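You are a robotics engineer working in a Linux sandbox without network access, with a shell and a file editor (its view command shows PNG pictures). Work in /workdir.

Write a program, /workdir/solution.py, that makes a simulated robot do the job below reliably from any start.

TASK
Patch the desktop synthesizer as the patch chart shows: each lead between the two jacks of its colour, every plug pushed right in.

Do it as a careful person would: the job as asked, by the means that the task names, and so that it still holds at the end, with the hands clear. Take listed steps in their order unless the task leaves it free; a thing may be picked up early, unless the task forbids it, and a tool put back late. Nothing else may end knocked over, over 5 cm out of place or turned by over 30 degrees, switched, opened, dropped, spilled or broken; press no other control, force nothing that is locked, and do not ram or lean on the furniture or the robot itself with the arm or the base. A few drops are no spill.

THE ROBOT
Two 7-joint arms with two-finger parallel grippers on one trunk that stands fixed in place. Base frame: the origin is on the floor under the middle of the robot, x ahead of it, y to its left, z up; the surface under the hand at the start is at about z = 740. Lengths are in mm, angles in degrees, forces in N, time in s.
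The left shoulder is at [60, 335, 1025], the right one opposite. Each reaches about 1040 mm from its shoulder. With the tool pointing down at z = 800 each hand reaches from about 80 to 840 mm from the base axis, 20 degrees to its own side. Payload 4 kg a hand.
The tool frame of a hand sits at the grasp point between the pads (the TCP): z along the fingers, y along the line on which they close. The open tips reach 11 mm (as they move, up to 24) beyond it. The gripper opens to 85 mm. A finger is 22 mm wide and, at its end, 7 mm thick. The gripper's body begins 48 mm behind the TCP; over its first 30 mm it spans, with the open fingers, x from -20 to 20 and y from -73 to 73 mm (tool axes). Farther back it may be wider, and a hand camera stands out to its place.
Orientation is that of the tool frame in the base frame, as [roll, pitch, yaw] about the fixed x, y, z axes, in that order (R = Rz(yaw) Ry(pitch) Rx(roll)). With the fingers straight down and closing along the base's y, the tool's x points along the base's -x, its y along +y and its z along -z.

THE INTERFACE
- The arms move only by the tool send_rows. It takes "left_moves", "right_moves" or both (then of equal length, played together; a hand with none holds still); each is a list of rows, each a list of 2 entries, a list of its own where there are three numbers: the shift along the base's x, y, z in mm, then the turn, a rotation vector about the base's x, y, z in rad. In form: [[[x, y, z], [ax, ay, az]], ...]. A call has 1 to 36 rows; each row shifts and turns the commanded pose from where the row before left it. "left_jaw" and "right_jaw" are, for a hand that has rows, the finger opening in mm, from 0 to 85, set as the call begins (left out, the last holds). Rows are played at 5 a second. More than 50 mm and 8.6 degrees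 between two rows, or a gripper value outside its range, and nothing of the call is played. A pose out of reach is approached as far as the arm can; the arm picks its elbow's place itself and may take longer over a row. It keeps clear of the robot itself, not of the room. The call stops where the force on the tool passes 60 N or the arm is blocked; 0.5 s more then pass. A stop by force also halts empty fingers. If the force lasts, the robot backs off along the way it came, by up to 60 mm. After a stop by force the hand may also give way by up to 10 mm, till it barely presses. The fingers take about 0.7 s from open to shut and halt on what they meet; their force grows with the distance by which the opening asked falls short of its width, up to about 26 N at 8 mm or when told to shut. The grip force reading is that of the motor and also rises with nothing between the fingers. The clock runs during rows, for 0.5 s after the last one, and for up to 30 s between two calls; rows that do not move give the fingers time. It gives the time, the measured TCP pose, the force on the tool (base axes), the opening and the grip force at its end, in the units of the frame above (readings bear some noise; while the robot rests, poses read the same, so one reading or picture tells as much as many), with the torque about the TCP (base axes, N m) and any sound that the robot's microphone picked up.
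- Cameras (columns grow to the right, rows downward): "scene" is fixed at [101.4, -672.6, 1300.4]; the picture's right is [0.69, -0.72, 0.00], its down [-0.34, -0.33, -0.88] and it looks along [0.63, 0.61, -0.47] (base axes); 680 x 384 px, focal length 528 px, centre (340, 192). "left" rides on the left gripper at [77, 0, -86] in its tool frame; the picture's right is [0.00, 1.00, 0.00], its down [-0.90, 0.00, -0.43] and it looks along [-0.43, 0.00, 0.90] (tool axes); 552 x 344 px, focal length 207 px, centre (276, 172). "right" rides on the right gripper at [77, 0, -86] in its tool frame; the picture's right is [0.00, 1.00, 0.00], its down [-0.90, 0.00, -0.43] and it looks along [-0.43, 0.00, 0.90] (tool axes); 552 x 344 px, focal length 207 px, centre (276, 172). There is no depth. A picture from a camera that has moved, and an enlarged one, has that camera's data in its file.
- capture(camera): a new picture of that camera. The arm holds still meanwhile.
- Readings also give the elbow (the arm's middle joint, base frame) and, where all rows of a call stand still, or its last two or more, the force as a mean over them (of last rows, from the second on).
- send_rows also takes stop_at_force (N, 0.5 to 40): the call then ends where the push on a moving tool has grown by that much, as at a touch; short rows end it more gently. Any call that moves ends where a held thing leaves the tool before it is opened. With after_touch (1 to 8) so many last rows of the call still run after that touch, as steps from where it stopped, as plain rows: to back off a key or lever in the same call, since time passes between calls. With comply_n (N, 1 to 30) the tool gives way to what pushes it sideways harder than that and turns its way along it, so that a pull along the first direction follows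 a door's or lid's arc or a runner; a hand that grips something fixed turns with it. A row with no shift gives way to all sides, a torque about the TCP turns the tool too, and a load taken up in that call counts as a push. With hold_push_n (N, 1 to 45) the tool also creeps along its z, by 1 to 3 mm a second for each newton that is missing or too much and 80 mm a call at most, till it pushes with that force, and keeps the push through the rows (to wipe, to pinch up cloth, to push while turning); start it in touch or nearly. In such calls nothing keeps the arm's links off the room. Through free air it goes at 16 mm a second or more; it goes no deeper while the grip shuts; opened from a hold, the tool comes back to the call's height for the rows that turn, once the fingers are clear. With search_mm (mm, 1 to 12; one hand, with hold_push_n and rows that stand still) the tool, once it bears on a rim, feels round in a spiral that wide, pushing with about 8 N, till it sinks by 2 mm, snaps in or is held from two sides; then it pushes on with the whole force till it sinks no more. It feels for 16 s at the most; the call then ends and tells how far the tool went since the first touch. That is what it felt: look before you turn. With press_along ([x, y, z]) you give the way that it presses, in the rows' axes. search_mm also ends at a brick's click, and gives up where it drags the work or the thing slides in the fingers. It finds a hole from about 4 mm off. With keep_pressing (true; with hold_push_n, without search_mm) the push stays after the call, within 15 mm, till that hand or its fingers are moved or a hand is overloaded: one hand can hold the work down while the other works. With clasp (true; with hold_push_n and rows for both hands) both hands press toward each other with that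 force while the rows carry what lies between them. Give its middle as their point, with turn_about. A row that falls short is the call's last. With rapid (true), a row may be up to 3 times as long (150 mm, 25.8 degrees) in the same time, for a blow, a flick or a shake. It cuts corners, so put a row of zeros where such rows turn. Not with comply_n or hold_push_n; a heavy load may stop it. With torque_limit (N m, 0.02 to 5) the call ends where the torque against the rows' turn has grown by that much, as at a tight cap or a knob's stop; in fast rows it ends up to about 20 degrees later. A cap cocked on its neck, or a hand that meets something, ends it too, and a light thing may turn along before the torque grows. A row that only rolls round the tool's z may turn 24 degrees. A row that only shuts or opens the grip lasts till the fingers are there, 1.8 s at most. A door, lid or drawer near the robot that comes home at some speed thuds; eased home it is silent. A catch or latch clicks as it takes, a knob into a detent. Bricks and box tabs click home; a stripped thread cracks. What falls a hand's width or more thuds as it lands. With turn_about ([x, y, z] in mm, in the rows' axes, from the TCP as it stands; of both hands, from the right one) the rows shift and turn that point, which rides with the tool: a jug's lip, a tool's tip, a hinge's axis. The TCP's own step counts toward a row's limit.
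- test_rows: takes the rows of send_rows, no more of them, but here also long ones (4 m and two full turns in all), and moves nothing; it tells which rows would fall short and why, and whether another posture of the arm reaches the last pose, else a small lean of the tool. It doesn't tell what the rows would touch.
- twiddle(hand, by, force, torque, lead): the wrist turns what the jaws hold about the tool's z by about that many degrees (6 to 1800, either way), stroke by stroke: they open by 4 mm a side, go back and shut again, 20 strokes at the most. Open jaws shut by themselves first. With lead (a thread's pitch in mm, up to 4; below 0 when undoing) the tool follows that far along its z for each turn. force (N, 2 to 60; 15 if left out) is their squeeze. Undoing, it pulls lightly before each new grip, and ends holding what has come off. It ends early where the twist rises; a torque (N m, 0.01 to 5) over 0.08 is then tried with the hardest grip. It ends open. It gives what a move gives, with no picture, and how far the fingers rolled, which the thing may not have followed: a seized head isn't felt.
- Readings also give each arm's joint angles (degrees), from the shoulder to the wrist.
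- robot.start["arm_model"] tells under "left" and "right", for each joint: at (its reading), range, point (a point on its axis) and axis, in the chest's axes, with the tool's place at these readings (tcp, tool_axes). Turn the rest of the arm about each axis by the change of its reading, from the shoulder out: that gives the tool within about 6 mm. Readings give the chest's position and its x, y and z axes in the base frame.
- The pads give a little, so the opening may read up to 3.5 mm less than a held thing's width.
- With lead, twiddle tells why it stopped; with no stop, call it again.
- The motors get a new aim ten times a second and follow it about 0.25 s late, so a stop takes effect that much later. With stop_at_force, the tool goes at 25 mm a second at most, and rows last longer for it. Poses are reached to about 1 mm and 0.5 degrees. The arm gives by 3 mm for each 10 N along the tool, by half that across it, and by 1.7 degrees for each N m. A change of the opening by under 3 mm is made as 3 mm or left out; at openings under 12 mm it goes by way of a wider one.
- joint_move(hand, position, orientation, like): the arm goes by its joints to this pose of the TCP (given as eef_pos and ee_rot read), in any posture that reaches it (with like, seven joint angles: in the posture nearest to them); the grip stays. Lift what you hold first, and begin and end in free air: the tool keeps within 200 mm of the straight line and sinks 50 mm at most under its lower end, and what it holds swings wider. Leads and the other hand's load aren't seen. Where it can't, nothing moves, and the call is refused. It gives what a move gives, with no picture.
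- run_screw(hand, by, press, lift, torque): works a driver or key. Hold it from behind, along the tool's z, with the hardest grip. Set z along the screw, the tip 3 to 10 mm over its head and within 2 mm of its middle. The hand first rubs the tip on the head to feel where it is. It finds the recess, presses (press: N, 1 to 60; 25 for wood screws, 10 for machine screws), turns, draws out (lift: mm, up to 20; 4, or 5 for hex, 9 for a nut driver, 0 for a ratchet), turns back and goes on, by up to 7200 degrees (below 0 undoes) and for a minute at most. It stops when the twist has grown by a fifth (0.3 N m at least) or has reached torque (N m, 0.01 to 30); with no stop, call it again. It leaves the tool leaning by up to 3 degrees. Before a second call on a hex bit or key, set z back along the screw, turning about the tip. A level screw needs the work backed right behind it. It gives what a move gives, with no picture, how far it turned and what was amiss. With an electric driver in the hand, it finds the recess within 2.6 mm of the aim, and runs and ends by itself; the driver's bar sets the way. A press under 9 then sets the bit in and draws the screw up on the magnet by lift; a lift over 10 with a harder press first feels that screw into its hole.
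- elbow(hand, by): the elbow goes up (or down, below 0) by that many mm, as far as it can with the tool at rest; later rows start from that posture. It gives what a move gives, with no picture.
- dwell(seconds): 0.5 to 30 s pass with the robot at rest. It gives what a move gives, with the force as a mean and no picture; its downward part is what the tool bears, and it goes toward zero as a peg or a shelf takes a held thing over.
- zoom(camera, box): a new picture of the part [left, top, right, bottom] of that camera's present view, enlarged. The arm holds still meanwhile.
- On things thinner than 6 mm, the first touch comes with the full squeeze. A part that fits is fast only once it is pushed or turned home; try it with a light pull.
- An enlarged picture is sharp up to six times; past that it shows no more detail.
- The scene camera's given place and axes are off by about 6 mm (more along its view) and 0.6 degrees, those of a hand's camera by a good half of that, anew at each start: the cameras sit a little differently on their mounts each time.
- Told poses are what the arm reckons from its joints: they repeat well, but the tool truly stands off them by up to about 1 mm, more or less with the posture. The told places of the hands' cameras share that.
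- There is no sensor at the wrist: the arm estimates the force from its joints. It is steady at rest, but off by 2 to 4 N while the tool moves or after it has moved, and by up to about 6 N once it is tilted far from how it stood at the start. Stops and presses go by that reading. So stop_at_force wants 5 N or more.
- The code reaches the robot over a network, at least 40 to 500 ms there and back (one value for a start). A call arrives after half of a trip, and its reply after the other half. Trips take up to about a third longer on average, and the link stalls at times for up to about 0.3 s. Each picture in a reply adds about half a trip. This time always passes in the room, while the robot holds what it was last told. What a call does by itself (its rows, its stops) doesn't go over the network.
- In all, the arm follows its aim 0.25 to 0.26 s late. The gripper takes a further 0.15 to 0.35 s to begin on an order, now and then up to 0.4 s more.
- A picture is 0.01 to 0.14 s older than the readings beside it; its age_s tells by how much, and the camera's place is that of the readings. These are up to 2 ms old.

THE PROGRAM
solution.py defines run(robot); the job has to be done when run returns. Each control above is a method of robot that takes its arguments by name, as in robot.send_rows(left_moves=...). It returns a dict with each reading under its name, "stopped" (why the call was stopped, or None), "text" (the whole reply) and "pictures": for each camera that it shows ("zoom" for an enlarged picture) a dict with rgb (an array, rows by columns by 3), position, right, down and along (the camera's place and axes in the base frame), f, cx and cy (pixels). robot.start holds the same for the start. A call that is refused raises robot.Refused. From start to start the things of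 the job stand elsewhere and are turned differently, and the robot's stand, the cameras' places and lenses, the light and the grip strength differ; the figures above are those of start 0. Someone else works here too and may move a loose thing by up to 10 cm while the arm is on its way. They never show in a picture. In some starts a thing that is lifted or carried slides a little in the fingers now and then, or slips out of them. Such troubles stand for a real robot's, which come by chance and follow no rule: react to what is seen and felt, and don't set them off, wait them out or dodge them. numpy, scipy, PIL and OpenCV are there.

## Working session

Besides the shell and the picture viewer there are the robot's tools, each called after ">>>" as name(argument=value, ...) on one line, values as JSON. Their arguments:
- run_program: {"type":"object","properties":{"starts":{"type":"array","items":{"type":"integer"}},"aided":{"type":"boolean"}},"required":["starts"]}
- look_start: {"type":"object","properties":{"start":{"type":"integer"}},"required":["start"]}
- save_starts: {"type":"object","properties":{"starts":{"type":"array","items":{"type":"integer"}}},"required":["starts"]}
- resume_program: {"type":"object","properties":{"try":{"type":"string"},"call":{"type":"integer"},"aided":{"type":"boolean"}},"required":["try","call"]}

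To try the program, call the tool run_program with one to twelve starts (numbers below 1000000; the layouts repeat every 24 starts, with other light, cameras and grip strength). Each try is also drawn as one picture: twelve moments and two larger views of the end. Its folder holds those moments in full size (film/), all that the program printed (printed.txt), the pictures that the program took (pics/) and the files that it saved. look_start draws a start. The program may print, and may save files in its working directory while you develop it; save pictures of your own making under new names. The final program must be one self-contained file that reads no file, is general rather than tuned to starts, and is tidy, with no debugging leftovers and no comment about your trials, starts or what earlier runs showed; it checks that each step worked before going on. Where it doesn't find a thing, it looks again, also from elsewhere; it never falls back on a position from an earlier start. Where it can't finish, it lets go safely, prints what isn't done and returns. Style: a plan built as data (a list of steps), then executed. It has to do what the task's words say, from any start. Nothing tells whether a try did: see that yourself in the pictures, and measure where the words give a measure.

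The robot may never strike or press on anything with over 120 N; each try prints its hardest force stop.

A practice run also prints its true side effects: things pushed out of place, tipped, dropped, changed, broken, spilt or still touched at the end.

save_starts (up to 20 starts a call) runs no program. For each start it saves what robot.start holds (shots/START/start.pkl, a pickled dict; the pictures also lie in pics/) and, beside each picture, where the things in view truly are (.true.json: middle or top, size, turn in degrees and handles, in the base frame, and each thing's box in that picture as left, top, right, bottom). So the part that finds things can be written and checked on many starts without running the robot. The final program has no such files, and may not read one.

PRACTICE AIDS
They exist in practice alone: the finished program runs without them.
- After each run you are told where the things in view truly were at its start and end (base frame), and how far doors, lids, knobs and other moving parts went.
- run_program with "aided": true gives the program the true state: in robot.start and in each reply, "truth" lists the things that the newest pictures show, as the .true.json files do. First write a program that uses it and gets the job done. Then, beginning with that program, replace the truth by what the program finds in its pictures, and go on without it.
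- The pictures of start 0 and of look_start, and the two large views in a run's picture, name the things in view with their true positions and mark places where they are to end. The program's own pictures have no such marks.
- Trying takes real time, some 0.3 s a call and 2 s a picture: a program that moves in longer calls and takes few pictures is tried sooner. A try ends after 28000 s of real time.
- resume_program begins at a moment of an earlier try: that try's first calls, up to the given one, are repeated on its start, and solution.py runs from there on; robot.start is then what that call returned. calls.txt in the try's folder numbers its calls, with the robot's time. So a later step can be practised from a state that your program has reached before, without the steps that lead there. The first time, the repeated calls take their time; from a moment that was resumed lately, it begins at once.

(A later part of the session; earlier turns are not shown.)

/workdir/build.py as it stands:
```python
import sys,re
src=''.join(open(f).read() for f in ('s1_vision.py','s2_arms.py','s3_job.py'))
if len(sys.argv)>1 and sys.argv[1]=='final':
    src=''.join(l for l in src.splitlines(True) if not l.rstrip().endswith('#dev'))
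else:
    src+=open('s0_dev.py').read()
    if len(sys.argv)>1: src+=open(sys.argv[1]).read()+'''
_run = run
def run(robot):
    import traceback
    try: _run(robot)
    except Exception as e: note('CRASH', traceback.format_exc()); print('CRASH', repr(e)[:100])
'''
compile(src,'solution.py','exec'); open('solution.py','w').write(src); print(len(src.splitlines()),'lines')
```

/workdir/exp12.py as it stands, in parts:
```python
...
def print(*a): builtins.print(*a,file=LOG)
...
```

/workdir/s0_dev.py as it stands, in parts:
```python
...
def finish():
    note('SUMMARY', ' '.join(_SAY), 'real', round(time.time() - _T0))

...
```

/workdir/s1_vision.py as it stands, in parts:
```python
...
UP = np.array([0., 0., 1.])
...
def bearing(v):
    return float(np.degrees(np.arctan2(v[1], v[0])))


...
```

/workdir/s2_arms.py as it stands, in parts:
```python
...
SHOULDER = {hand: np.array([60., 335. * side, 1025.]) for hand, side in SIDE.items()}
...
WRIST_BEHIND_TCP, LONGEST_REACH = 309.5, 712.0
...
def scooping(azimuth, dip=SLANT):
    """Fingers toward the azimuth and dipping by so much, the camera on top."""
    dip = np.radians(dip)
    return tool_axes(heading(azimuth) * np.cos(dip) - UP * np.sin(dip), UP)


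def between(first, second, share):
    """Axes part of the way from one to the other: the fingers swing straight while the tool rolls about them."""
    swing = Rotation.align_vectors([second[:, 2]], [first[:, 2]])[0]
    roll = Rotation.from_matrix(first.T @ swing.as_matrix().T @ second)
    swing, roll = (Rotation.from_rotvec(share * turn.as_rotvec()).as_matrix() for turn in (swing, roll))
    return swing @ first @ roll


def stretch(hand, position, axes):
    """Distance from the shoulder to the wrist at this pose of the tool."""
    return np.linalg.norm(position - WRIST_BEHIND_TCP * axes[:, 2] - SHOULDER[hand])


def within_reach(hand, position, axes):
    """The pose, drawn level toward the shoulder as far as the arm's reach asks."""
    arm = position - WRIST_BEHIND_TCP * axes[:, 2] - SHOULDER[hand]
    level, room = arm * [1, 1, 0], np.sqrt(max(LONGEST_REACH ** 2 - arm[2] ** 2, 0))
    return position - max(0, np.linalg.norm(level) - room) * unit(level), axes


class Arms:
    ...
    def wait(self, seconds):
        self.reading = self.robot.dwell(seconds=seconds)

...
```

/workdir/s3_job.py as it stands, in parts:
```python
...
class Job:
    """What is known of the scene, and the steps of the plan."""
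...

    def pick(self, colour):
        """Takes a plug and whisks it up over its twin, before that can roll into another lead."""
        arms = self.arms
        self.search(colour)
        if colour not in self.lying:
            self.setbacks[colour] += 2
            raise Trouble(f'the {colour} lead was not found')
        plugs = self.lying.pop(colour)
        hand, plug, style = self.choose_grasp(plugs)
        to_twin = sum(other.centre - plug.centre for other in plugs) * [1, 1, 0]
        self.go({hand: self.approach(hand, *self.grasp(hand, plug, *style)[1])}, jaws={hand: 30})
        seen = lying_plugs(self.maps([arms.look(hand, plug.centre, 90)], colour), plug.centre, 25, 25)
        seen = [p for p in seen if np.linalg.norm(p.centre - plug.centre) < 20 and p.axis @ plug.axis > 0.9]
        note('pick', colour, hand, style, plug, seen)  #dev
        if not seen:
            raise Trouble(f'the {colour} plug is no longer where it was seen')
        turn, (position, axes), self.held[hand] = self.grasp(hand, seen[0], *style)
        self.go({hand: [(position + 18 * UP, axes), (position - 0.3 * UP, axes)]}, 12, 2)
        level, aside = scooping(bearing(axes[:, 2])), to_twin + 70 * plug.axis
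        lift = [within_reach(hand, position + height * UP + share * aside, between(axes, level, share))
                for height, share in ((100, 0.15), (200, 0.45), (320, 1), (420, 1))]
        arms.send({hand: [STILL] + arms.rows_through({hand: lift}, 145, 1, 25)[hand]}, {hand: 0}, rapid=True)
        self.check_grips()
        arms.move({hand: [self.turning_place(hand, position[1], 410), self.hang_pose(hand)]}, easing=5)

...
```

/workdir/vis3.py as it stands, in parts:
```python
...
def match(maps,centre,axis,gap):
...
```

View /workdir/runs/053_start291/film.png

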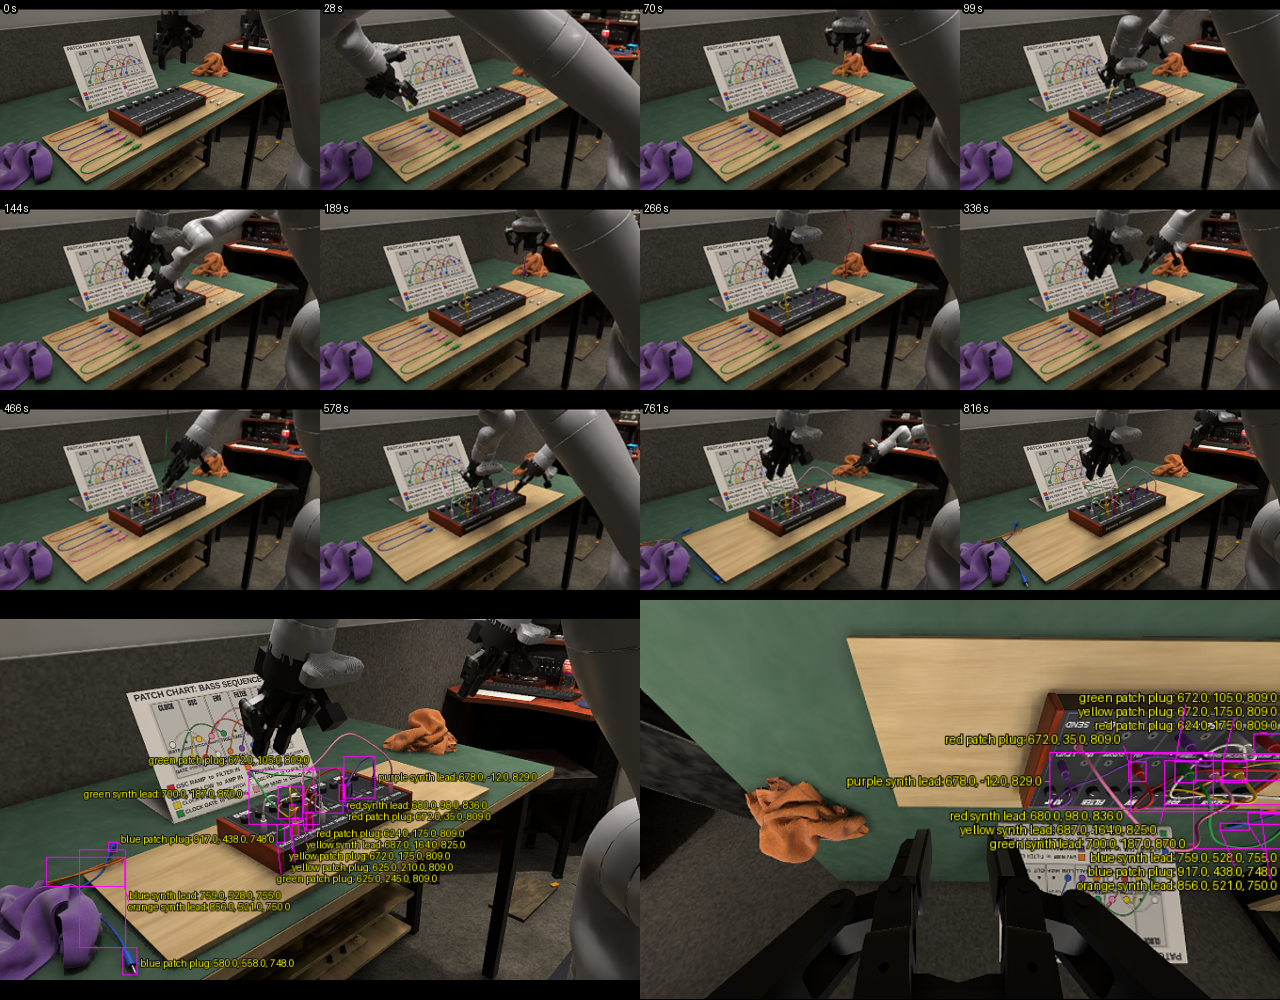

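```bash
cd /workdir && grep -n "=====\|SETBACK\|SAY\|^pick\|^lying" runs/053_start291/log.txt | sed -n '/pink/,$p' | cut -c1-330 | head -70; grep -v "^  pic\|^hanging\|^call" runs/053_start296/log.txt | sed -n '/===== pick yellow/,/===== pick red/p' | cut -c1-220 | head -90
```

```text
41:lying {'green': [(array([590., 327., 760.]), 0.77), (array([552., 328., 760.]), 0.76)], 'yellow': [(array([ 778., -153.,  760.]), 0.74), (array([ 815., -154.,  760.]), 0.74)], 'red': [(array([ 626., -153.,  760.]), 0.82), (array([ 664., -153.,  760.]), 0.82)], 'white': [(array([547., 397., 760.]), 0.37), (array([782., 472., 7
44:===== pick yellow
48:pick yellow right (False, 35.0) Plug(centre=array([ 777.6 , -153.34,  760.37]), axis=array([0.02, 1.  , 0.  ]), score=0.7433816518386205) [Plug(centre=array([ 777.41, -153.86,  760.37]), axis=array([0.02, 1.  , 0.  ]), score=0.7642675234874088)]
52:===== catch yellow
63:===== make_ready yellow
71:===== plug_in yellow 1
75:SAY  yel
77:SAY <-0 -0.4>
80:SAY 9
83:SAY pS4
86:SAY h-0.3
90:===== plug_in yellow 12
93:SAY  yer
95:SAY <-2 -1.2>
98:SAY 7
101:SAY pS2
104:SAY h2.5
105:SAY RE
109:SAY px6
111:SAY px3
115:SAY h3.8
116:SAY AGAIN -18 0
121:SAY POP
124:SAY  yer
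126:SAY <-1 -0.8>
129:SAY 8
132:SAY pS2
135:SAY h-0.2
139:===== pick purple
143:pick purple right (False, 35.0) Plug(centre=array([ 701.65, -152.89,  760.37]), axis=array([0.01, 1.  , 0.  ]), score=0.7906732163826624) [Plug(centre=array([ 701.66, -153.29,  760.37]), axis=array([0.01, 1.  , 0.  ]), score=0.8102457875013351)]
147:===== catch purple
158:===== make_ready purple
166:===== plug_in purple 5
170:SAY  pul
172:SAY <-0 -0.6>
175:SAY 9
178:SAY pS3
181:SAY h-0.4
185:===== plug_in purple 19
188:SAY  pur
190:SAY <-3 -0.4>
193:SAY 1
197:SAY 7
200:SAY pS3
203:SAY h-0.2
207:===== pick red
211:pick red right (False, 35.0) Plug(centre=array([ 625.52, -152.54,  760.37]), axis=array([0., 1., 0.]), score=0.8203235840797424) [Plug(centre=array([ 625.51, -152.98,  760.37]), axis=array([0.02, 1.  , 0.  ]), score=0.8159392317627091)]
215:===== catch red
226:===== make_ready red
234:===== plug_in red 2
238:SAY  rel
240:SAY <-1 -0.4>
243:SAY 9
246:SAY pS3
249:SAY h-0.4
253:===== plug_in red 16
256:SAY  rer
258:SAY <-1 -0.4>
261:SAY 8
264:SAY pS6
267:SAY h-0.3
271:===== pick white
275:pick white right (False, 35.0) Plug(centre=array([ 549.33, -151.56,  760.37]), axis=array([-0.01,  1.  ,  0.  ]), score=0.674760028719902) [Plug(centre=array([ 549.59, -152.29,  760.37]), axis=array([0.01, 1.  , 0.  ]), score=0.6665312367677688)]
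279:===== catch white
290:===== make_ready white
298:===== plug_in white 3
302:SAY  whr
304:SAY <-2 -0.6>
307:SAY 2
311:SAY 7
===== pick yellow
   t 46.6 R 51.6 r [779.6, -87.6, 823.3] [-179.9, -55.0, 84.0] F [-1.0, 0.3, 0.9] w 30.0 q [-12, 81, -44, 38, -12, 63, 94]
pick yellow right (False, 35.0) Plug(centre=array([786.21, -24.47, 759.82]), axis=array([0.06, 1.  , 0.  ]), score=0.7498367228110632) [Plug(centre=array([785.98, -24.87, 759.82]), axis=array([0.05, 1.  , 0.  ]), score=0
   t 49.2 R 55.1 r [784.7, -42.8, 777.0] [-179.9, -54.9, 83.9] F [-2.6, -0.9, 0.6] w 30.0 q [-7, 86, -44, 33, -13, 60, 94]
   t 51.4 R 59.2 r [699.2, 7.2, 1197.1] [-179.8, -54.7, 83.7] F [-1.0, -0.3, -1.1] w 11.6 q [-1, 52, -43, 28, -15, 80, 63]
   t 57.5 R 73.1 r [505.8, 111.5, 1219.8] [-179.7, 34.6, -154.8] F [0.0, 0.4, -1.4] w 11.6 q [28, 28, -47, 56, 44, 78, 138]
===== catch yellow
   t 60.0 R 79.8 l [505.6, 203.0, 1051.0] [-179.7, 34.8, 128.3] F [-1.1, 2.2, 1.9] w 46.4 q [-54, 56, -110, 107, 57, 62, 170]
   t 68.9 R 106.5 l [563.8, 108.4, 950.9] [177.7, 33.2, 126.4] F [-0.3, 0.7, 1.8] w 46.4 q [-33, 58, -89, 106, 74, 50, 157]
   t 70.4 R 110.6 l [563.6, 108.4, 951.2] [177.7, 33.2, 126.4] F [-0.4, 0.7, 1.9] w 11.6 q [-33, 58, -89, 106, 74, 50, 157]
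===== make_ready yellow
   t 72.9 R 116.7 l [634.5, 301.7, 1024.5] [179.6, 25.0, 155.0] F [1.2, -0.2, 1.4] w 11.6 q [-45, 52, -90, 86, 61, 69, 161]
   t 72.9 R 116.7 r [629.9, 140.7, 1025.3] [180.0, 25.3, -154.8] F [-0.9, 0.2, 1.2] w 11.6 q [28, 51, -44, 47, 47, 70, 145]
settle [0, 1, 2, 3, 4, 5, 6, 7, 8, 9, 10, 11, 12, 13, 14, 15, 16, 17, 18, 19, 0, 1, 2, 3, 4, 5, 6, 7, 8, 10, 11, 12, 13, 14, 15, 16, 17, 18, 19]
follow (array([0.51, 0.3 , 0.  ]), np.float64(0.07054503892201458))
===== plug_in yellow 1
   t 76.7 R 129.3 l [634.9, 347.6, 858.0] [180.0, 35.2, 159.6] F [2.2, 1.2, 3.2] w 11.6 q [-53, 63, -76, 110, 94, 40, 136]
   t 76.7 R 129.3 r [684.1, 165.0, 971.0] [179.8, 34.8, -129.9] F [-0.1, -0.6, 0.2] w 11.6 q [17, 58, -53, 53, 48, 50, 172]
SAY  yel
SAY <1 0.6>
   t 79.9 R 141.6 l [635.2, 347.5, 840.3] [-180.0, 35.2, 160.2] F [1.2, 0.6, 4.7] w 11.2 q [-52, 64, -73, 110, 98, 39, 132]
   !! stopped in row 11 (left hand): the force on the tool changed by as much as was asked; the commanded pose now lies on the row's line, as far along as the tool got ["stopped in row 11 (left hand): the force on the to
SAY 9
   t 82.0 R 151.2 l [634.8, 347.4, 834.0] [-179.6, 35.0, 160.3] F [0.1, -0.5, 4.1] w 11.2 q [-52, 65, -72, 110, 98, 38, 132]
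   !! None ['heard: snap']
SAY pS4
   t 83.1 R 155.7 l [634.7, 348.3, 834.2] [-179.6, 35.0, 160.3] F [1.2, 0.3, 1.8] w 16.8 q [-52, 65, -72, 110, 98, 38, 132]
SAY h-0.7
   t 84.8 R 162.6 l [634.7, 348.3, 834.3] [-179.7, 35.0, 160.3] F [1.0, 0.1, 1.8] w 19.6 q [-52, 65, -72, 110, 98, 38, 132]
   t 90.5 R 180.0 l [596.8, 362.1, 954.2] [-179.7, 35.0, 160.3] F [1.5, -0.2, -0.1] w 19.6 q [-62, 55, -88, 110, 75, 46, 148]
   !! None ['heard: thud, thud']
SAY THUD
   t 92.1 R 185.6 l [540.0, 400.9, 1019.4] [179.6, 25.3, 179.9] F [2.1, -1.5, 0.6] w 19.6 q [-66, 41, -93, 105, 58, 61, 139]
===== plug_in yellow 12
   t 94.8 R 193.3 r [682.0, 292.3, 853.4] [-179.8, 35.0, -130.0] F [-0.5, -0.9, 1.2] w 11.6 q [35, 75, -46, 30, 50, 49, 171]
SAY  yer
SAY <-1 -1.0>
   t 98.8 R 207.3 r [682.3, 293.4, 834.4] [179.9, 35.6, -130.0] F [-1.8, -2.9, 8.3] w 11.6 q [34, 76, -46, 32, 50, 46, 170]
SAY 9
   t 101.0 R 215.8 r [682.4, 293.6, 828.6] [179.9, 35.8, -130.0] F [-2.6, -2.9, 9.2] w 11.6 q [34, 76, -45, 33, 50, 44, 170]
   !! None ['heard: snap']
SAY pS9
   t 102.7 R 221.7 r [682.3, 293.5, 828.5] [179.9, 35.9, -130.0] F [-0.5, -0.7, -0.6] w 17.2 q [34, 76, -45, 34, 50, 44, 170]
SAY h0.2
   t 104.3 R 228.1 r [682.4, 293.4, 828.7] [179.9, 35.9, -130.0] F [-0.4, -0.7, -0.7] w 20.0 q [34, 76, -45, 34, 50, 44, 170]
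   t 110.1 R 246.6 r [654.4, 262.1, 939.2] [179.7, 35.0, -130.1] F [-1.4, 0.7, -1.9] w 20.0 q [30, 64, -46, 42, 48, 50, 168]
   t 113.2 R 257.4 r [539.1, -140.0, 1020.3] [-180.0, 25.2, -179.9] F [0.4, -0.4, -0.5] w 20.0 q [1, 19, -37, 98, 34, 49, 127]
===== pick purple
   t 119.1 R 280.1 r [709.0, -84.2, 823.1] [179.8, -55.2, 87.9] F [-0.5, -1.2, 0.8] w 30.0 q [-18, 75, -46, 59, -14, 54, 100]
pick purple right (False, 35.0) Plug(centre=array([710.18, -21.48, 759.82]), axis=array([0.04, 1.  , 0.  ]), score=0.7963149813810984) []
SETBACK the purple plug is no longer where it was seen
   t 120.7 R 289.4 l [540.2, 401.5, 1018.4] [180.0, 24.9, -180.0] F [0.2, -0.5, 2.0] w 19.6 q [-66, 41, -92, 104, 58, 61, 140]
   t 126.6 R 488.0 r [540.5, -138.6, 1020.8] [-180.0, 25.1, 179.7] F [-0.2, 1.3, -0.5] w 30.0 q [-3, 21, -44, 98, 38, 51, 124]
===== pick red
```

```bash
cd /workdir && grep -v "^  pic\|^hanging\|^call" runs/053_start291/log.txt | sed -n '/===== plug_in pink 13/,/===== pick orange/p' | cut -c1-250 | head -60; cat s2_arms.py
```

```text
===== plug_in pink 13
   t 595.2 R 1162.0 l [654.7, 146.1, 854.4] [-179.9, 35.3, 160.3] F [2.9, -1.9, 3.5] w 11.6 q [-8, 44, -37, 105, 91, 20, 103]
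SAY  pil
SAY <-0 -0.2>
   t 599.3 R 1178.0 l [656.6, 145.8, 839.7] [179.9, 34.7, 159.7] F [1.9, -2.3, 5.3] w 11.6 q [-7, 45, -36, 104, 93, 20, 102]
   !! stopped in row 11 (left hand): the force on the tool changed by as much as was asked; the commanded pose now lies on the row's line, as far along as the tool got ["stopped in row 11 (left hand): the force on the tool changed by as much as was a
SAY 4
   t 600.7 R 1183.0 l [653.4, 146.8, 847.3] [-179.8, 35.1, 160.3] F [1.3, -1.0, -0.3] w 11.6 q [-7, 44, -36, 105, 93, 20, 101]
   t 603.3 R 1191.6 l [654.6, 146.3, 841.2] [-180.0, 35.3, 159.9] F [3.5, -3.1, 2.9] w 11.6 q [-7, 45, -35, 105, 96, 19, 98]
   !! stopped in row 8 (left hand): the force on the tool changed by as much as was asked; the commanded pose now lies on the row's line, as far along as the tool got ["stopped in row 8 (left hand): the force on the tool changed by as much as was ask
SAY 2
   t 604.6 R 1196.1 l [653.3, 147.2, 847.5] [179.7, 34.8, 159.7] F [0.7, -1.3, -0.8] w 11.6 q [-7, 44, -35, 105, 91, 19, 103]
   t 607.2 R 1204.8 l [656.7, 146.0, 840.1] [179.8, 34.8, 159.7] F [1.4, -2.1, 2.1] w 11.6 q [-6, 45, -35, 104, 93, 19, 101]
   !! stopped in row 8 (left hand): the force on the tool changed by as much as was asked; the commanded pose now lies on the row's line, as far along as the tool got ["stopped in row 8 (left hand): the force on the tool changed by as much as was ask
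SAY 3
   t 608.6 R 1210.5 l [654.7, 146.0, 848.4] [180.0, 35.2, 160.4] F [-1.3, -1.5, -0.3] w 11.6 q [-7, 44, -35, 105, 92, 19, 101]
   t 611.6 R 1223.3 l [656.3, 146.2, 839.0] [-179.5, 34.9, 160.1] F [0.2, -3.1, 2.3] w 11.6 q [-6, 45, -34, 105, 94, 18, 100]
   !! stopped in row 10 (left hand): the force on the tool changed by as much as was asked; the commanded pose now lies on the row's line, as far along as the tool got ["stopped in row 10 (left hand): the force on the tool changed by as much as was a
SAY 4
   t 629.1 R 1302.0 l [658.0, 145.3, 832.9] [-179.1, 34.6, 160.7] F [3.1, 0.5, 5.0] w 11.6 q [-5, 45, -31, 104, 93, 16, 100]
   !! None ['the left tool went since the first touch: [1.8, -0.5, -5.7]']
SAY sn11
   t 631.6 R 1314.2 l [657.5, 146.0, 827.1] [-178.9, 34.4, 160.8] F [1.3, -0.8, 8.6] w 11.6 q [-4, 45, -30, 104, 95, 16, 98]
   !! None ['heard: snap']
SAY pS9
   t 634.2 R 1329.2 l [658.3, 147.3, 828.3] [-178.5, 34.0, 161.1] F [2.1, -0.4, 3.5] w 16.8 q [-5, 45, -30, 104, 91, 15, 102]
SAY h0.2
   t 637.1 R 1353.0 l [658.6, 148.6, 828.7] [-178.4, 33.9, 161.3] F [1.6, -0.3, 2.2] w 19.6 q [-5, 45, -31, 104, 90, 15, 103]
   t 643.1 R 1399.2 l [619.3, 158.5, 943.0] [-179.0, 34.2, 160.5] F [0.9, -2.0, -0.5] w 20.0 q [-19, 34, -50, 105, 62, 27, 130]
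   t 645.5 R 1413.1 l [538.9, 323.0, 1019.4] [-179.7, 25.0, -179.9] F [0.5, -1.0, 1.1] w 20.0 q [-51, 22, -69, 106, 36, 45, 147]
===== pick blue
   t 652.3 R 1456.3 l [735.6, 389.4, 822.6] [179.8, -55.3, -84.1] F [2.4, -2.0, 2.3] w 30.0 q [-32, 87, -48, 21, -5, 93, 105]
pick blue left (False, 35.0) Plug(centre=array([742.83, 326.44, 760.37]), axis=array([-0., -1.,  0.]), score=0.8604653747876484) []
SETBACK the blue plug is no longer where it was seen
   t 659.4 R 1501.4 l [539.2, 322.9, 1019.8] [179.8, 25.0, -180.0] F [-0.3, -0.4, 1.4] w 30.0 q [-51, 22, -69, 106, 36, 46, 146]
   t 661.0 R 1514.7 r [540.5, -217.9, 1020.6] [-179.7, 24.9, -179.6] F [-0.8, -1.0, 1.4] w 19.6 q [-33, 28, -73, 102, 50, 56, 122]
===== pick orange
# ---------------------------------------------------------------- the arms

SIDE = {'left': 1, 'right': -1}
OTHER = {'left': 'right', 'right': 'left'}
SHOULDER = {hand: np.array([60., 335. * side, 1025.]) for hand, side in SIDE.items()}
POSTURE = [-10, 35, -50, 95, 45, 55, 130]
WRIST_BEHIND_TCP, LONGEST_REACH = 309.5, 712.0
CAMERA = np.array([77., 0., -86.])
CAMERA_AXES = np.array([[0, -.903, -.429], [1, 0, 0], [0, -.429, .903]])
STILL = [[0, 0, 0], [0, 0, 0]]

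# A plug is held aslant of the fingers, so that its cable clears the palm and its pin the fingertips.
SLANT = 35.0
PIN_WAY = np.array([np.sin(np.radians(SLANT)), 0, np.cos(np.radians(SLANT))])
BESIDE_PIN = np.array([PIN_WAY[2], 0, -PIN_WAY[0]])
FINGER_CORNER = np.array([-11., 0., 24.])

# A plug in the tool's axes, whether it can be plugged in from that grip, and whether that has failed before.
Grip = namedtuple('Grip', 'centre axis handy strained', defaults=[False])
UPRIGHT = Grip(22 * PIN_WAY - 11.5 * BESIDE_PIN, PIN_WAY, True)

# An opening that frees a plug and lets no cable in beside it.
LOOSE = 17


class Trouble(Exception):
    """A step did not work out."""


def leaning(azimuth, lean=SLANT):
    """Fingers down, leaning so that they point toward the azimuth, the camera underneath."""
    lean = np.radians(lean)
    return tool_axes(heading(azimuth) * np.sin(lean) - UP * np.cos(lean), -UP)


def scooping(azimuth, dip=SLANT):
    """Fingers toward the azimuth and dipping by so much, the camera on top."""
    dip = np.radians(dip)
    return tool_axes(heading(azimuth) * np.cos(dip) - UP * np.sin(dip), UP)


def between(first, second, share):
    """Axes part of the way from one to the other: the fingers swing straight while the tool rolls about them."""
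    swing = Rotation.align_vectors([second[:, 2]], [first[:, 2]])[0]
    roll = Rotation.from_matrix(first.T @ swing.as_matrix().T @ second)
    swing, roll = (Rotation.from_rotvec(share * turn.as_rotvec()).as_matrix() for turn in (swing, roll))
    return swing @ first @ roll


def stretch(hand, position, axes):
    """Distance from the shoulder to the wrist at this pose of the tool."""
    return np.linalg.norm(position - WRIST_BEHIND_TCP * axes[:, 2] - SHOULDER[hand])


def within_reach(hand, position, axes):
    """The pose, drawn level toward the shoulder as far as the arm's reach asks."""
    arm = position - WRIST_BEHIND_TCP * axes[:, 2] - SHOULDER[hand]
    level, room = arm * [1, 1, 0], np.sqrt(max(LONGEST_REACH ** 2 - arm[2] ** 2, 0))
    return position - max(0, np.linalg.norm(level) - room) * unit(level), axes


class Arms:
    """Moves the hands and takes their pictures."""

    def __init__(self, robot):
        self.robot, self.reading = robot, robot.start
        self.error = {hand: np.zeros(9) for hand in SIDE}
        self.lens = robot.start['pictures']
        self.snapped = False

    def pose(self, hand):
        return (self.reading[hand + '_eef_pos'] + self.error[hand][6:],
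                Rotation.from_euler('xyz', self.reading[hand + '_ee_rot'], degrees=True).as_matrix())

    def width(self, hand):
        return self.reading[hand + '_width']

    def send(self, rows, jaws=None, **options):
        options.update({hand + '_moves': moves for hand, moves in rows.items()})
        options.update({hand + '_jaw': width for hand, width in (jaws or {}).items()})
        self.reading = self.robot.send_rows(**options)
        self.snapped = self.heard('snap') or self.snapped
        report(self.reading, rows)  #dev
        if self.heard('pop'): say('POP')  #dev
        if self.heard('thud'): say('THUD')  #dev

    def grip(self, hand, width):
        self.send({hand: [STILL]}, {hand: width})

    def shift(self, hand, steps):
        self.send({hand: [[step.tolist(), [0, 0, 0]] for step in steps]})

    def wait(self, seconds):
        self.reading = self.robot.dwell(seconds=seconds)

    def rows_through(self, ways, speed, easing, turning=8.3):
        """Rows that take the hands through their poses together, averaged over so many rows."""
        ways = {hand: [self.pose(hand), *way] for hand, way in ways.items()}
        places = {hand: np.array([p for p, _ in way], float) for hand, way in ways.items()}
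        turns = {hand: Rotation.from_matrix([axes for _, axes in way]) for hand, way in ways.items()}
        legs = [np.linalg.norm(np.diff(p, axis=0), axis=1) / speed for p in places.values()]
        legs += [np.degrees((r[1:] * r[:-1].inv()).magnitude()) / turning for r in turns.values()]
        knots = np.r_[0, np.cumsum(np.max(legs, 0) + 1e-6)]
        times = np.pad(np.linspace(0, knots[-1], int(np.ceil(knots[-1])) + 1), easing - 1, 'edge')
        windows = np.lib.stride_tricks.sliding_window_view(times, easing)
        rows = {}
        for hand in ways:
            shifts = np.diff([np.interp(windows, knots, p).mean(1) for p in places[hand].T]).T
            axes = Rotation.concatenate([Slerp(knots, turns[hand])(window).mean() for window in windows])
            rows[hand] = np.stack([shifts, (axes[1:] * axes[:-1].inv()).as_rotvec()], 1).tolist()
        return rows

    def move(self, ways, speed=48., easing=3, jaws=None, **options):
        """Takes each hand through its list of (position, axes); tells whether all arrived."""
        rows = self.rows_through(ways, speed, easing)
        for first in range(0, len(next(iter(rows.values()))), 36):
            self.send({hand: moves[first:first + 36] for hand, moves in rows.items()}, jaws, **options)
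            if self.reading['stopped']:
                return False
        return all(self.is_at(hand, *way[-1]) for hand, way in ways.items())

    def can_reach(self, hand, way):
        rows = self.rows_through({hand: way}, 150, 1, 25)[hand][:36]
        return 'fall short' not in self.robot.test_rows(**{hand + '_moves': rows})['text']

    def heard(self, sound):
        return any(line.startswith('heard') and sound in line for line in self.reading['text'].splitlines())

    def is_wound_up(self, hand):
        return np.abs(np.subtract(self.reading[hand + '_joint angles'], POSTURE)).max() > 100

    def is_at(self, hand, position, axes):
        here, turned = self.pose(hand)
        return np.linalg.norm(here - position) < 4 and Rotation.from_matrix(turned @ axes.T).magnitude() < 0.05

    def unwind(self, hand, position, axes):
        """Goes to a pose in free air by the joints, into the usual posture."""
        try:
            self.reading = self.robot.joint_move(
                hand=hand, position=list(map(float, position)), like=POSTURE,
                orientation=Rotation.from_matrix(axes).as_euler('xyz', degrees=True).tolist())
            report(self.reading, [hand], 'unwind')  #dev
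        except self.robot.Refused:
            note('unwind refused')  #dev
            self.move({hand: [(position, axes)]})

    def look(self, hand, point=None, size=None):
        """A picture from a hand: the whole view, or enlarged to so many mm about a point."""
        if point is None:
            reply = self.robot.capture(camera=hand)
            picture = reply['pictures'][hand]
        else:
            position, axes = self.pose(hand)
            lens = self.lens[hand]
            middle = np.array([lens['cx'], lens['cy']])
            q = ((point - position) @ axes - CAMERA) @ CAMERA_AXES
            depth = max(q[2], 1.)
            half = middle * np.clip(lens['f'] * size / depth / 2 / middle[1], 1 / 6, 1)
            pixel = np.clip(middle + lens['f'] * q[:2] / depth, half, 2 * middle - half)
            reply = self.robot.zoom(camera=hand, box=[int(v) for v in (*(pixel - half), *(pixel + half))])
            picture = reply['pictures']['zoom']
        keep(picture, hand, self, reply)  #dev
        return View(picture, hand, self.pose(hand), self.error[hand])
```

```bash
cd /workdir && ls runs/053_start296/film runs/053_start301/film; python3 - <<'E'
from PIL import Image
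import glob
fs=sorted(glob.glob('runs/053_start296/film/*scene*.png') or glob.glob('runs/053_start296/film/*.png'))[:12]
print(fs)
ims=[Image.open(f).convert('RGB') for f in fs[1:7]]
w,h=ims[0].size
o=Image.new('RGB',(w*2,h*3))
for i,m in enumerate(ims): o.paste(m.resize((w,h)),((i%2)*w,(i//2)*h))
o.save('v/a.png')
E
```

```text
runs/053_start296/film:
00_0s.png
01_15s.png
02_31s.png
03_47s.png
04_69s.png
05_82s.png
06_104s.png
07_119s.png
08_146s.png
09_162s.png
10_192s.png
11_211s.png

runs/053_start301/film:
00_0s.png
01_36s.png
02_64s.png
03_109s.png
04_143s.png
05_219s.png
06_275s.png
07_384s.png
08_476s.png
09_655s.png
10_771s.png
11_855s.png
['runs/053_start296/film/00_0s.png', 'runs/053_start296/film/01_15s.png', 'runs/053_start296/film/02_31s.png', 'runs/053_start296/film/03_47s.png', 'runs/053_start296/film/04_69s.png', 'runs/053_start296/film/05_82s.png', 'runs/053_start296/film/06_104s.png', 'runs/053_start296/film/07_119s.png', 'runs/053_start296/film/08_146s.png', 'runs/053_start296/film/09_162s.png', 'runs/053_start296/film/10_192s.png', 'runs/053_start296/film/11_211s.png']
```

View /workdir/v/a.png

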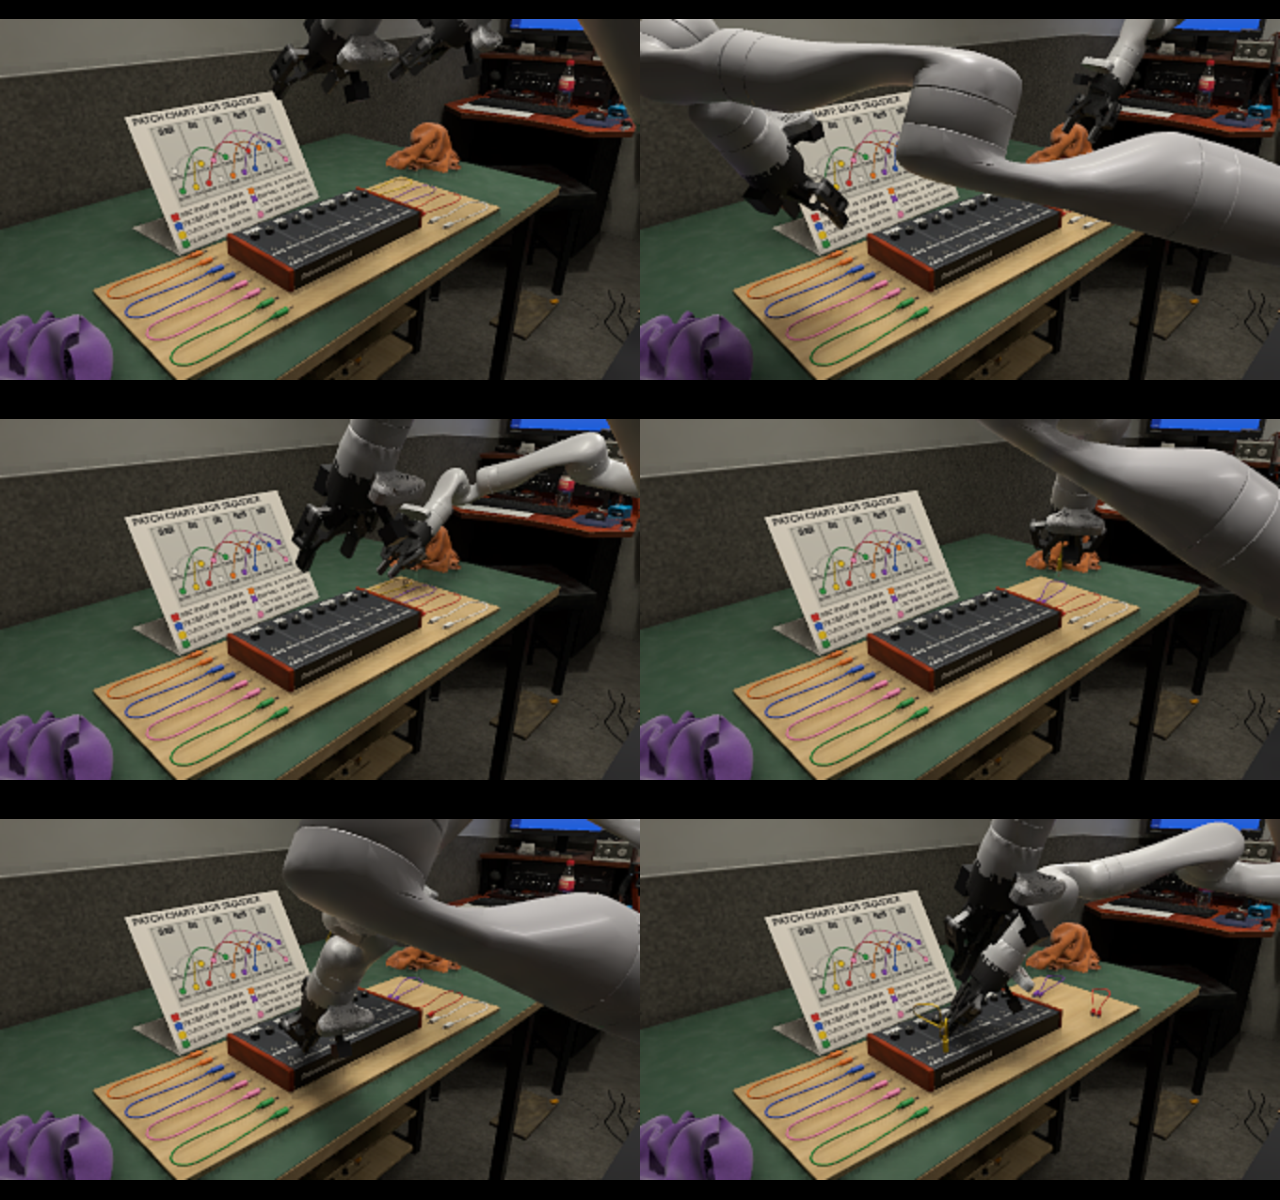

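```bash
cd /workdir && python3 - <<'E'
import glob,re,numpy as np
for f in sorted(glob.glob('runs/05[0-3]*/log.txt')):
    L=open(f).read().split('\n'); out=[]
    for i,l in enumerate(L):
        m=re.match(r'pick (yellow|purple|orange) (\w+) \((\w+), (\S+)\)',l)
        if m and not l.rstrip().endswith('[]'):
            T=[x for x in L[i+1:i+6] if x.startswith('   t')][:2]
            if len(T)<2: continue
            P=[np.array(eval(re.findall(r'\[[^\]]*\]',x)[0])) for x in T]; R=eval(re.findall(r'\[[^\]]*\]',T[0])[1])
            t=[float(x.split()[1]) for x in T]
            out.append(f"{m[1][:2]} {P[0][:2].round()} az{R[2]:.0f} d{(P[1]-P[0]).round()[:2]} {t[1]-t[0]:.1f}s")
    s=int(f.split('start')[1].split('/')[0])
    if s%24 in (2,6,8,16,0,3,10) : print(f[5:17],s%24,' | '.join(out[:3]), 'GONE' if 'no longer' in '\n'.join(L) else '')
E
grep -n "clockwise\|roll" bak_*.py old*.py 2>/dev/null | grep '"""' | cut -c1-220 | sort -u -t: -k3 | head
```

```text
050_start150 6 ye [ 792. -182.] az82 d[-75.  75.] 3.2s | pu [ 719. -182.] az90 d[-39.  73.] 2.2s | or [786. 333.] az-76 d[-59. -94.] 2.3s 
050_start160 16 ye [ 791. -242.] az78 d[-66.  82.] 2.3s | pu [ 720. -243.] az90 d[-48.  82.] 2.2s GONE
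050_start170 2 ye [ 786. -131.] az85 d[-82.  66.] 2.9s | pu [ 711. -128.] az89 d[-26.  66.] 2.9s | or [793. 384.] az-68 d[-48. -96.] 3.0s 
050_start174 6 ye [ 791. -181.] az81 d[-76.  75.] 2.5s | pu [ 718. -182.] az91 d[-40.  74.] 3.3s | or [784. 334.] az-75 d[-55. -93.] 3.1s 
050_start194 2 ye [ 786. -130.] az84 d[-82.  66.] 2.2s | pu [ 710. -127.] az88 d[-25.  66.] 2.6s | or [796. 385.] az-67 d[-47. -98.] 2.2s 
050_start198 6 ye [ 792. -180.] az81 d[-72.  72.] 3.0s | pu [ 717. -182.] az90 d[-36.  74.] 2.3s | or [785. 332.] az-75 d[-57. -92.] 2.1s 
050_start218 2 ye [ 785. -129.] az86 d[-85.  65.] 2.2s | pu [ 710. -126.] az88 d[-22.  66.] 2.5s | or [794. 384.] az-68 d[-47. -99.] 2.0s 
050_start242 2 ye [ 785. -131.] az85 d[-85.  67.] 2.4s | pu [ 711. -128.] az88 d[-24.  67.] 2.6s | or [794. 382.] az-68 d[-51. -98.] 2.5s 
051_start240 0 ye [ 788. -239.] az81 d[-71.  84.] 2.4s | pu [ 716. -238.] az90 d[-42.  79.] 3.0s | or [785. 277.] az-78 d[-63. -88.] 2.1s 
051_start243 3 ye [ 777. -172.] az86 d[-81.  74.] 3.1s | pu [ 702. -171.] az90 d[-19.  70.] 3.4s | or [776. 343.] az-77 d[-60. -96.] 2.5s 
051_start248 8 ye [784. -43.] az84 d[-82.  50.] 2.8s | pu [709. -40.] az88 d[-26.  57.] 2.3s | or [797. 469.] az-60 d[ -43. -105.] 2.9s 
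051_start250 10 ye [ 788. -136.] az84 d[-84.  67.] 2.2s | pu [ 715. -137.] az91 d[-36.  69.] 2.1s | or [779. 378.] az-71 d[-44. -97.] 2.0s 
052_start264 0 ye [ 789. -239.] az78 d[-64.  82.] 2.4s | pu [ 716. -239.] az91 d[-42.  80.] 2.3s | or [783. 277.] az-79 d[-66. -88.] 2.4s 
052_start266 2 ye [ 786. -130.] az85 d[-85.  66.] 3.1s | pu [ 712. -127.] az88 d[-23.  67.] 2.3s | or [794. 384.] az-68 d[-50. -98.] 2.3s 
052_start267 3 ye [ 776. -171.] az84 d[-69.  73.] 2.1s | pu [ 702. -170.] az90 d[-24.  72.] 2.4s | or [776. 344.] az-76 d[-55. -95.] 2.2s 
052_start272 8 ye [784. -42.] az84 d[-86.  50.] 2.2s | pu [709. -40.] az88 d[-25.  58.] 2.4s GONE
052_start274 10 ye [ 787. -136.] az85 d[-82.  66.] 3.0s | pu [ 714. -138.] az91 d[-37.  72.] 3.2s 
053_start288 0 ye [ 789. -238.] az78 d[-62.  82.] 2.8s | pu [ 717. -239.] az91 d[-48.  81.] 2.4s | or [784. 275.] az-78 d[-59. -86.] 2.0s 
053_start290 2 ye [ 786. -129.] az85 d[-85.  64.] 3.3s | pu [ 711. -128.] az88 d[-23.  67.] 2.9s | or [796. 384.] az-68 d[-52. -98.] 2.7s 
053_start291 3 ye [ 777. -171.] az86 d[-80.  72.] 2.6s | pu [ 703. -170.] az89 d[-20.  70.] 2.8s GONE
053_start296 8 ye [785. -43.] az84 d[-86.  50.] 2.2s GONE
053_start298 10 ye [ 788. -136.] az85 d[-88.  68.] 2.0s | pu [ 714. -137.] az90 d[-37.  69.] 2.2s | or [780. 378.] az-72 d[-50. -97.] 3.2s 
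bak_s3_049.py:563:        """Leads that are begun come first, then the others as they lie clockwise round the synthesizer."""
bak_s3_049.py:200:        """Prefers a plug whose twin has room to roll, a grip to plug in from, and fingers that need not turn the plug."""
bak_s3_049.py:216:        """Takes a plug and whisks it up over its twin, before that can roll into another lead."""
bak_s3_049.py:62:        """Where a hand rolls over between its two ways of working, camera on top and camera underneath."""
bak_s2_049.py:49:    """Axes part of the way from one to the other: the fingers swing straight while the tool rolls about them."""
```

```bash
cd /workdir && cp s3_job.py bak_s3_053.py && cp s1_vision.py bak_s1_053.py && python3 - <<'E'
s=open('s3_job.py').read()
def rep(a,b):
    global s
    assert s.count(a)==1,(s.count(a),a)
    s=s.replace(a,b)
rep('''        level, aside = scooping(bearing(axes[:, 2])), to_twin + 70 * plug.axis
        lift = [within_reach(hand, position + height * UP + share * aside, between(axes, level, share))
                for height, share in ((100, 0.15), (200, 0.45), (320, 1), (420, 1))]
''','''        lift = self.whisk(hand, position, axes, to_twin + 70 * plug.axis)
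''')
rep('''    def pick(self, colour):
''','''    def whisk(self, hand, position, axes, aside):
        """Way up and aside from a grasp, the fingers turning away from the shoulder as far as the reach asks."""
        azimuth, top = bearing(axes[:, 2]), position + 420 * UP + aside
        outward = np.clip((bearing(top - SHOULDER[hand]) - azimuth + 180) % 360 - 180, -30, 30)
        for share in np.linspace(0, 1, 11):
            level = scooping(azimuth + share * outward)
            if stretch(hand, top, level) < LONGEST_REACH:
                break
        return [within_reach(hand, position + height * UP + share * aside, between(axes, level, share))
                for height, share in ((100, 0.15), (200, 0.45), (320, 1), (420, 1))]

    def pick(self, colour):
''')
open('s3_job.py','w').write(s)
E
cat > e61.py <<'E'

def _mr(self, colour):
    self.arms.wait(4)
    finish(); raise RuntimeError('stop')
Job.make_ready = _mr
E
python3 build.py e61.py
```

```text
1389 lines
```

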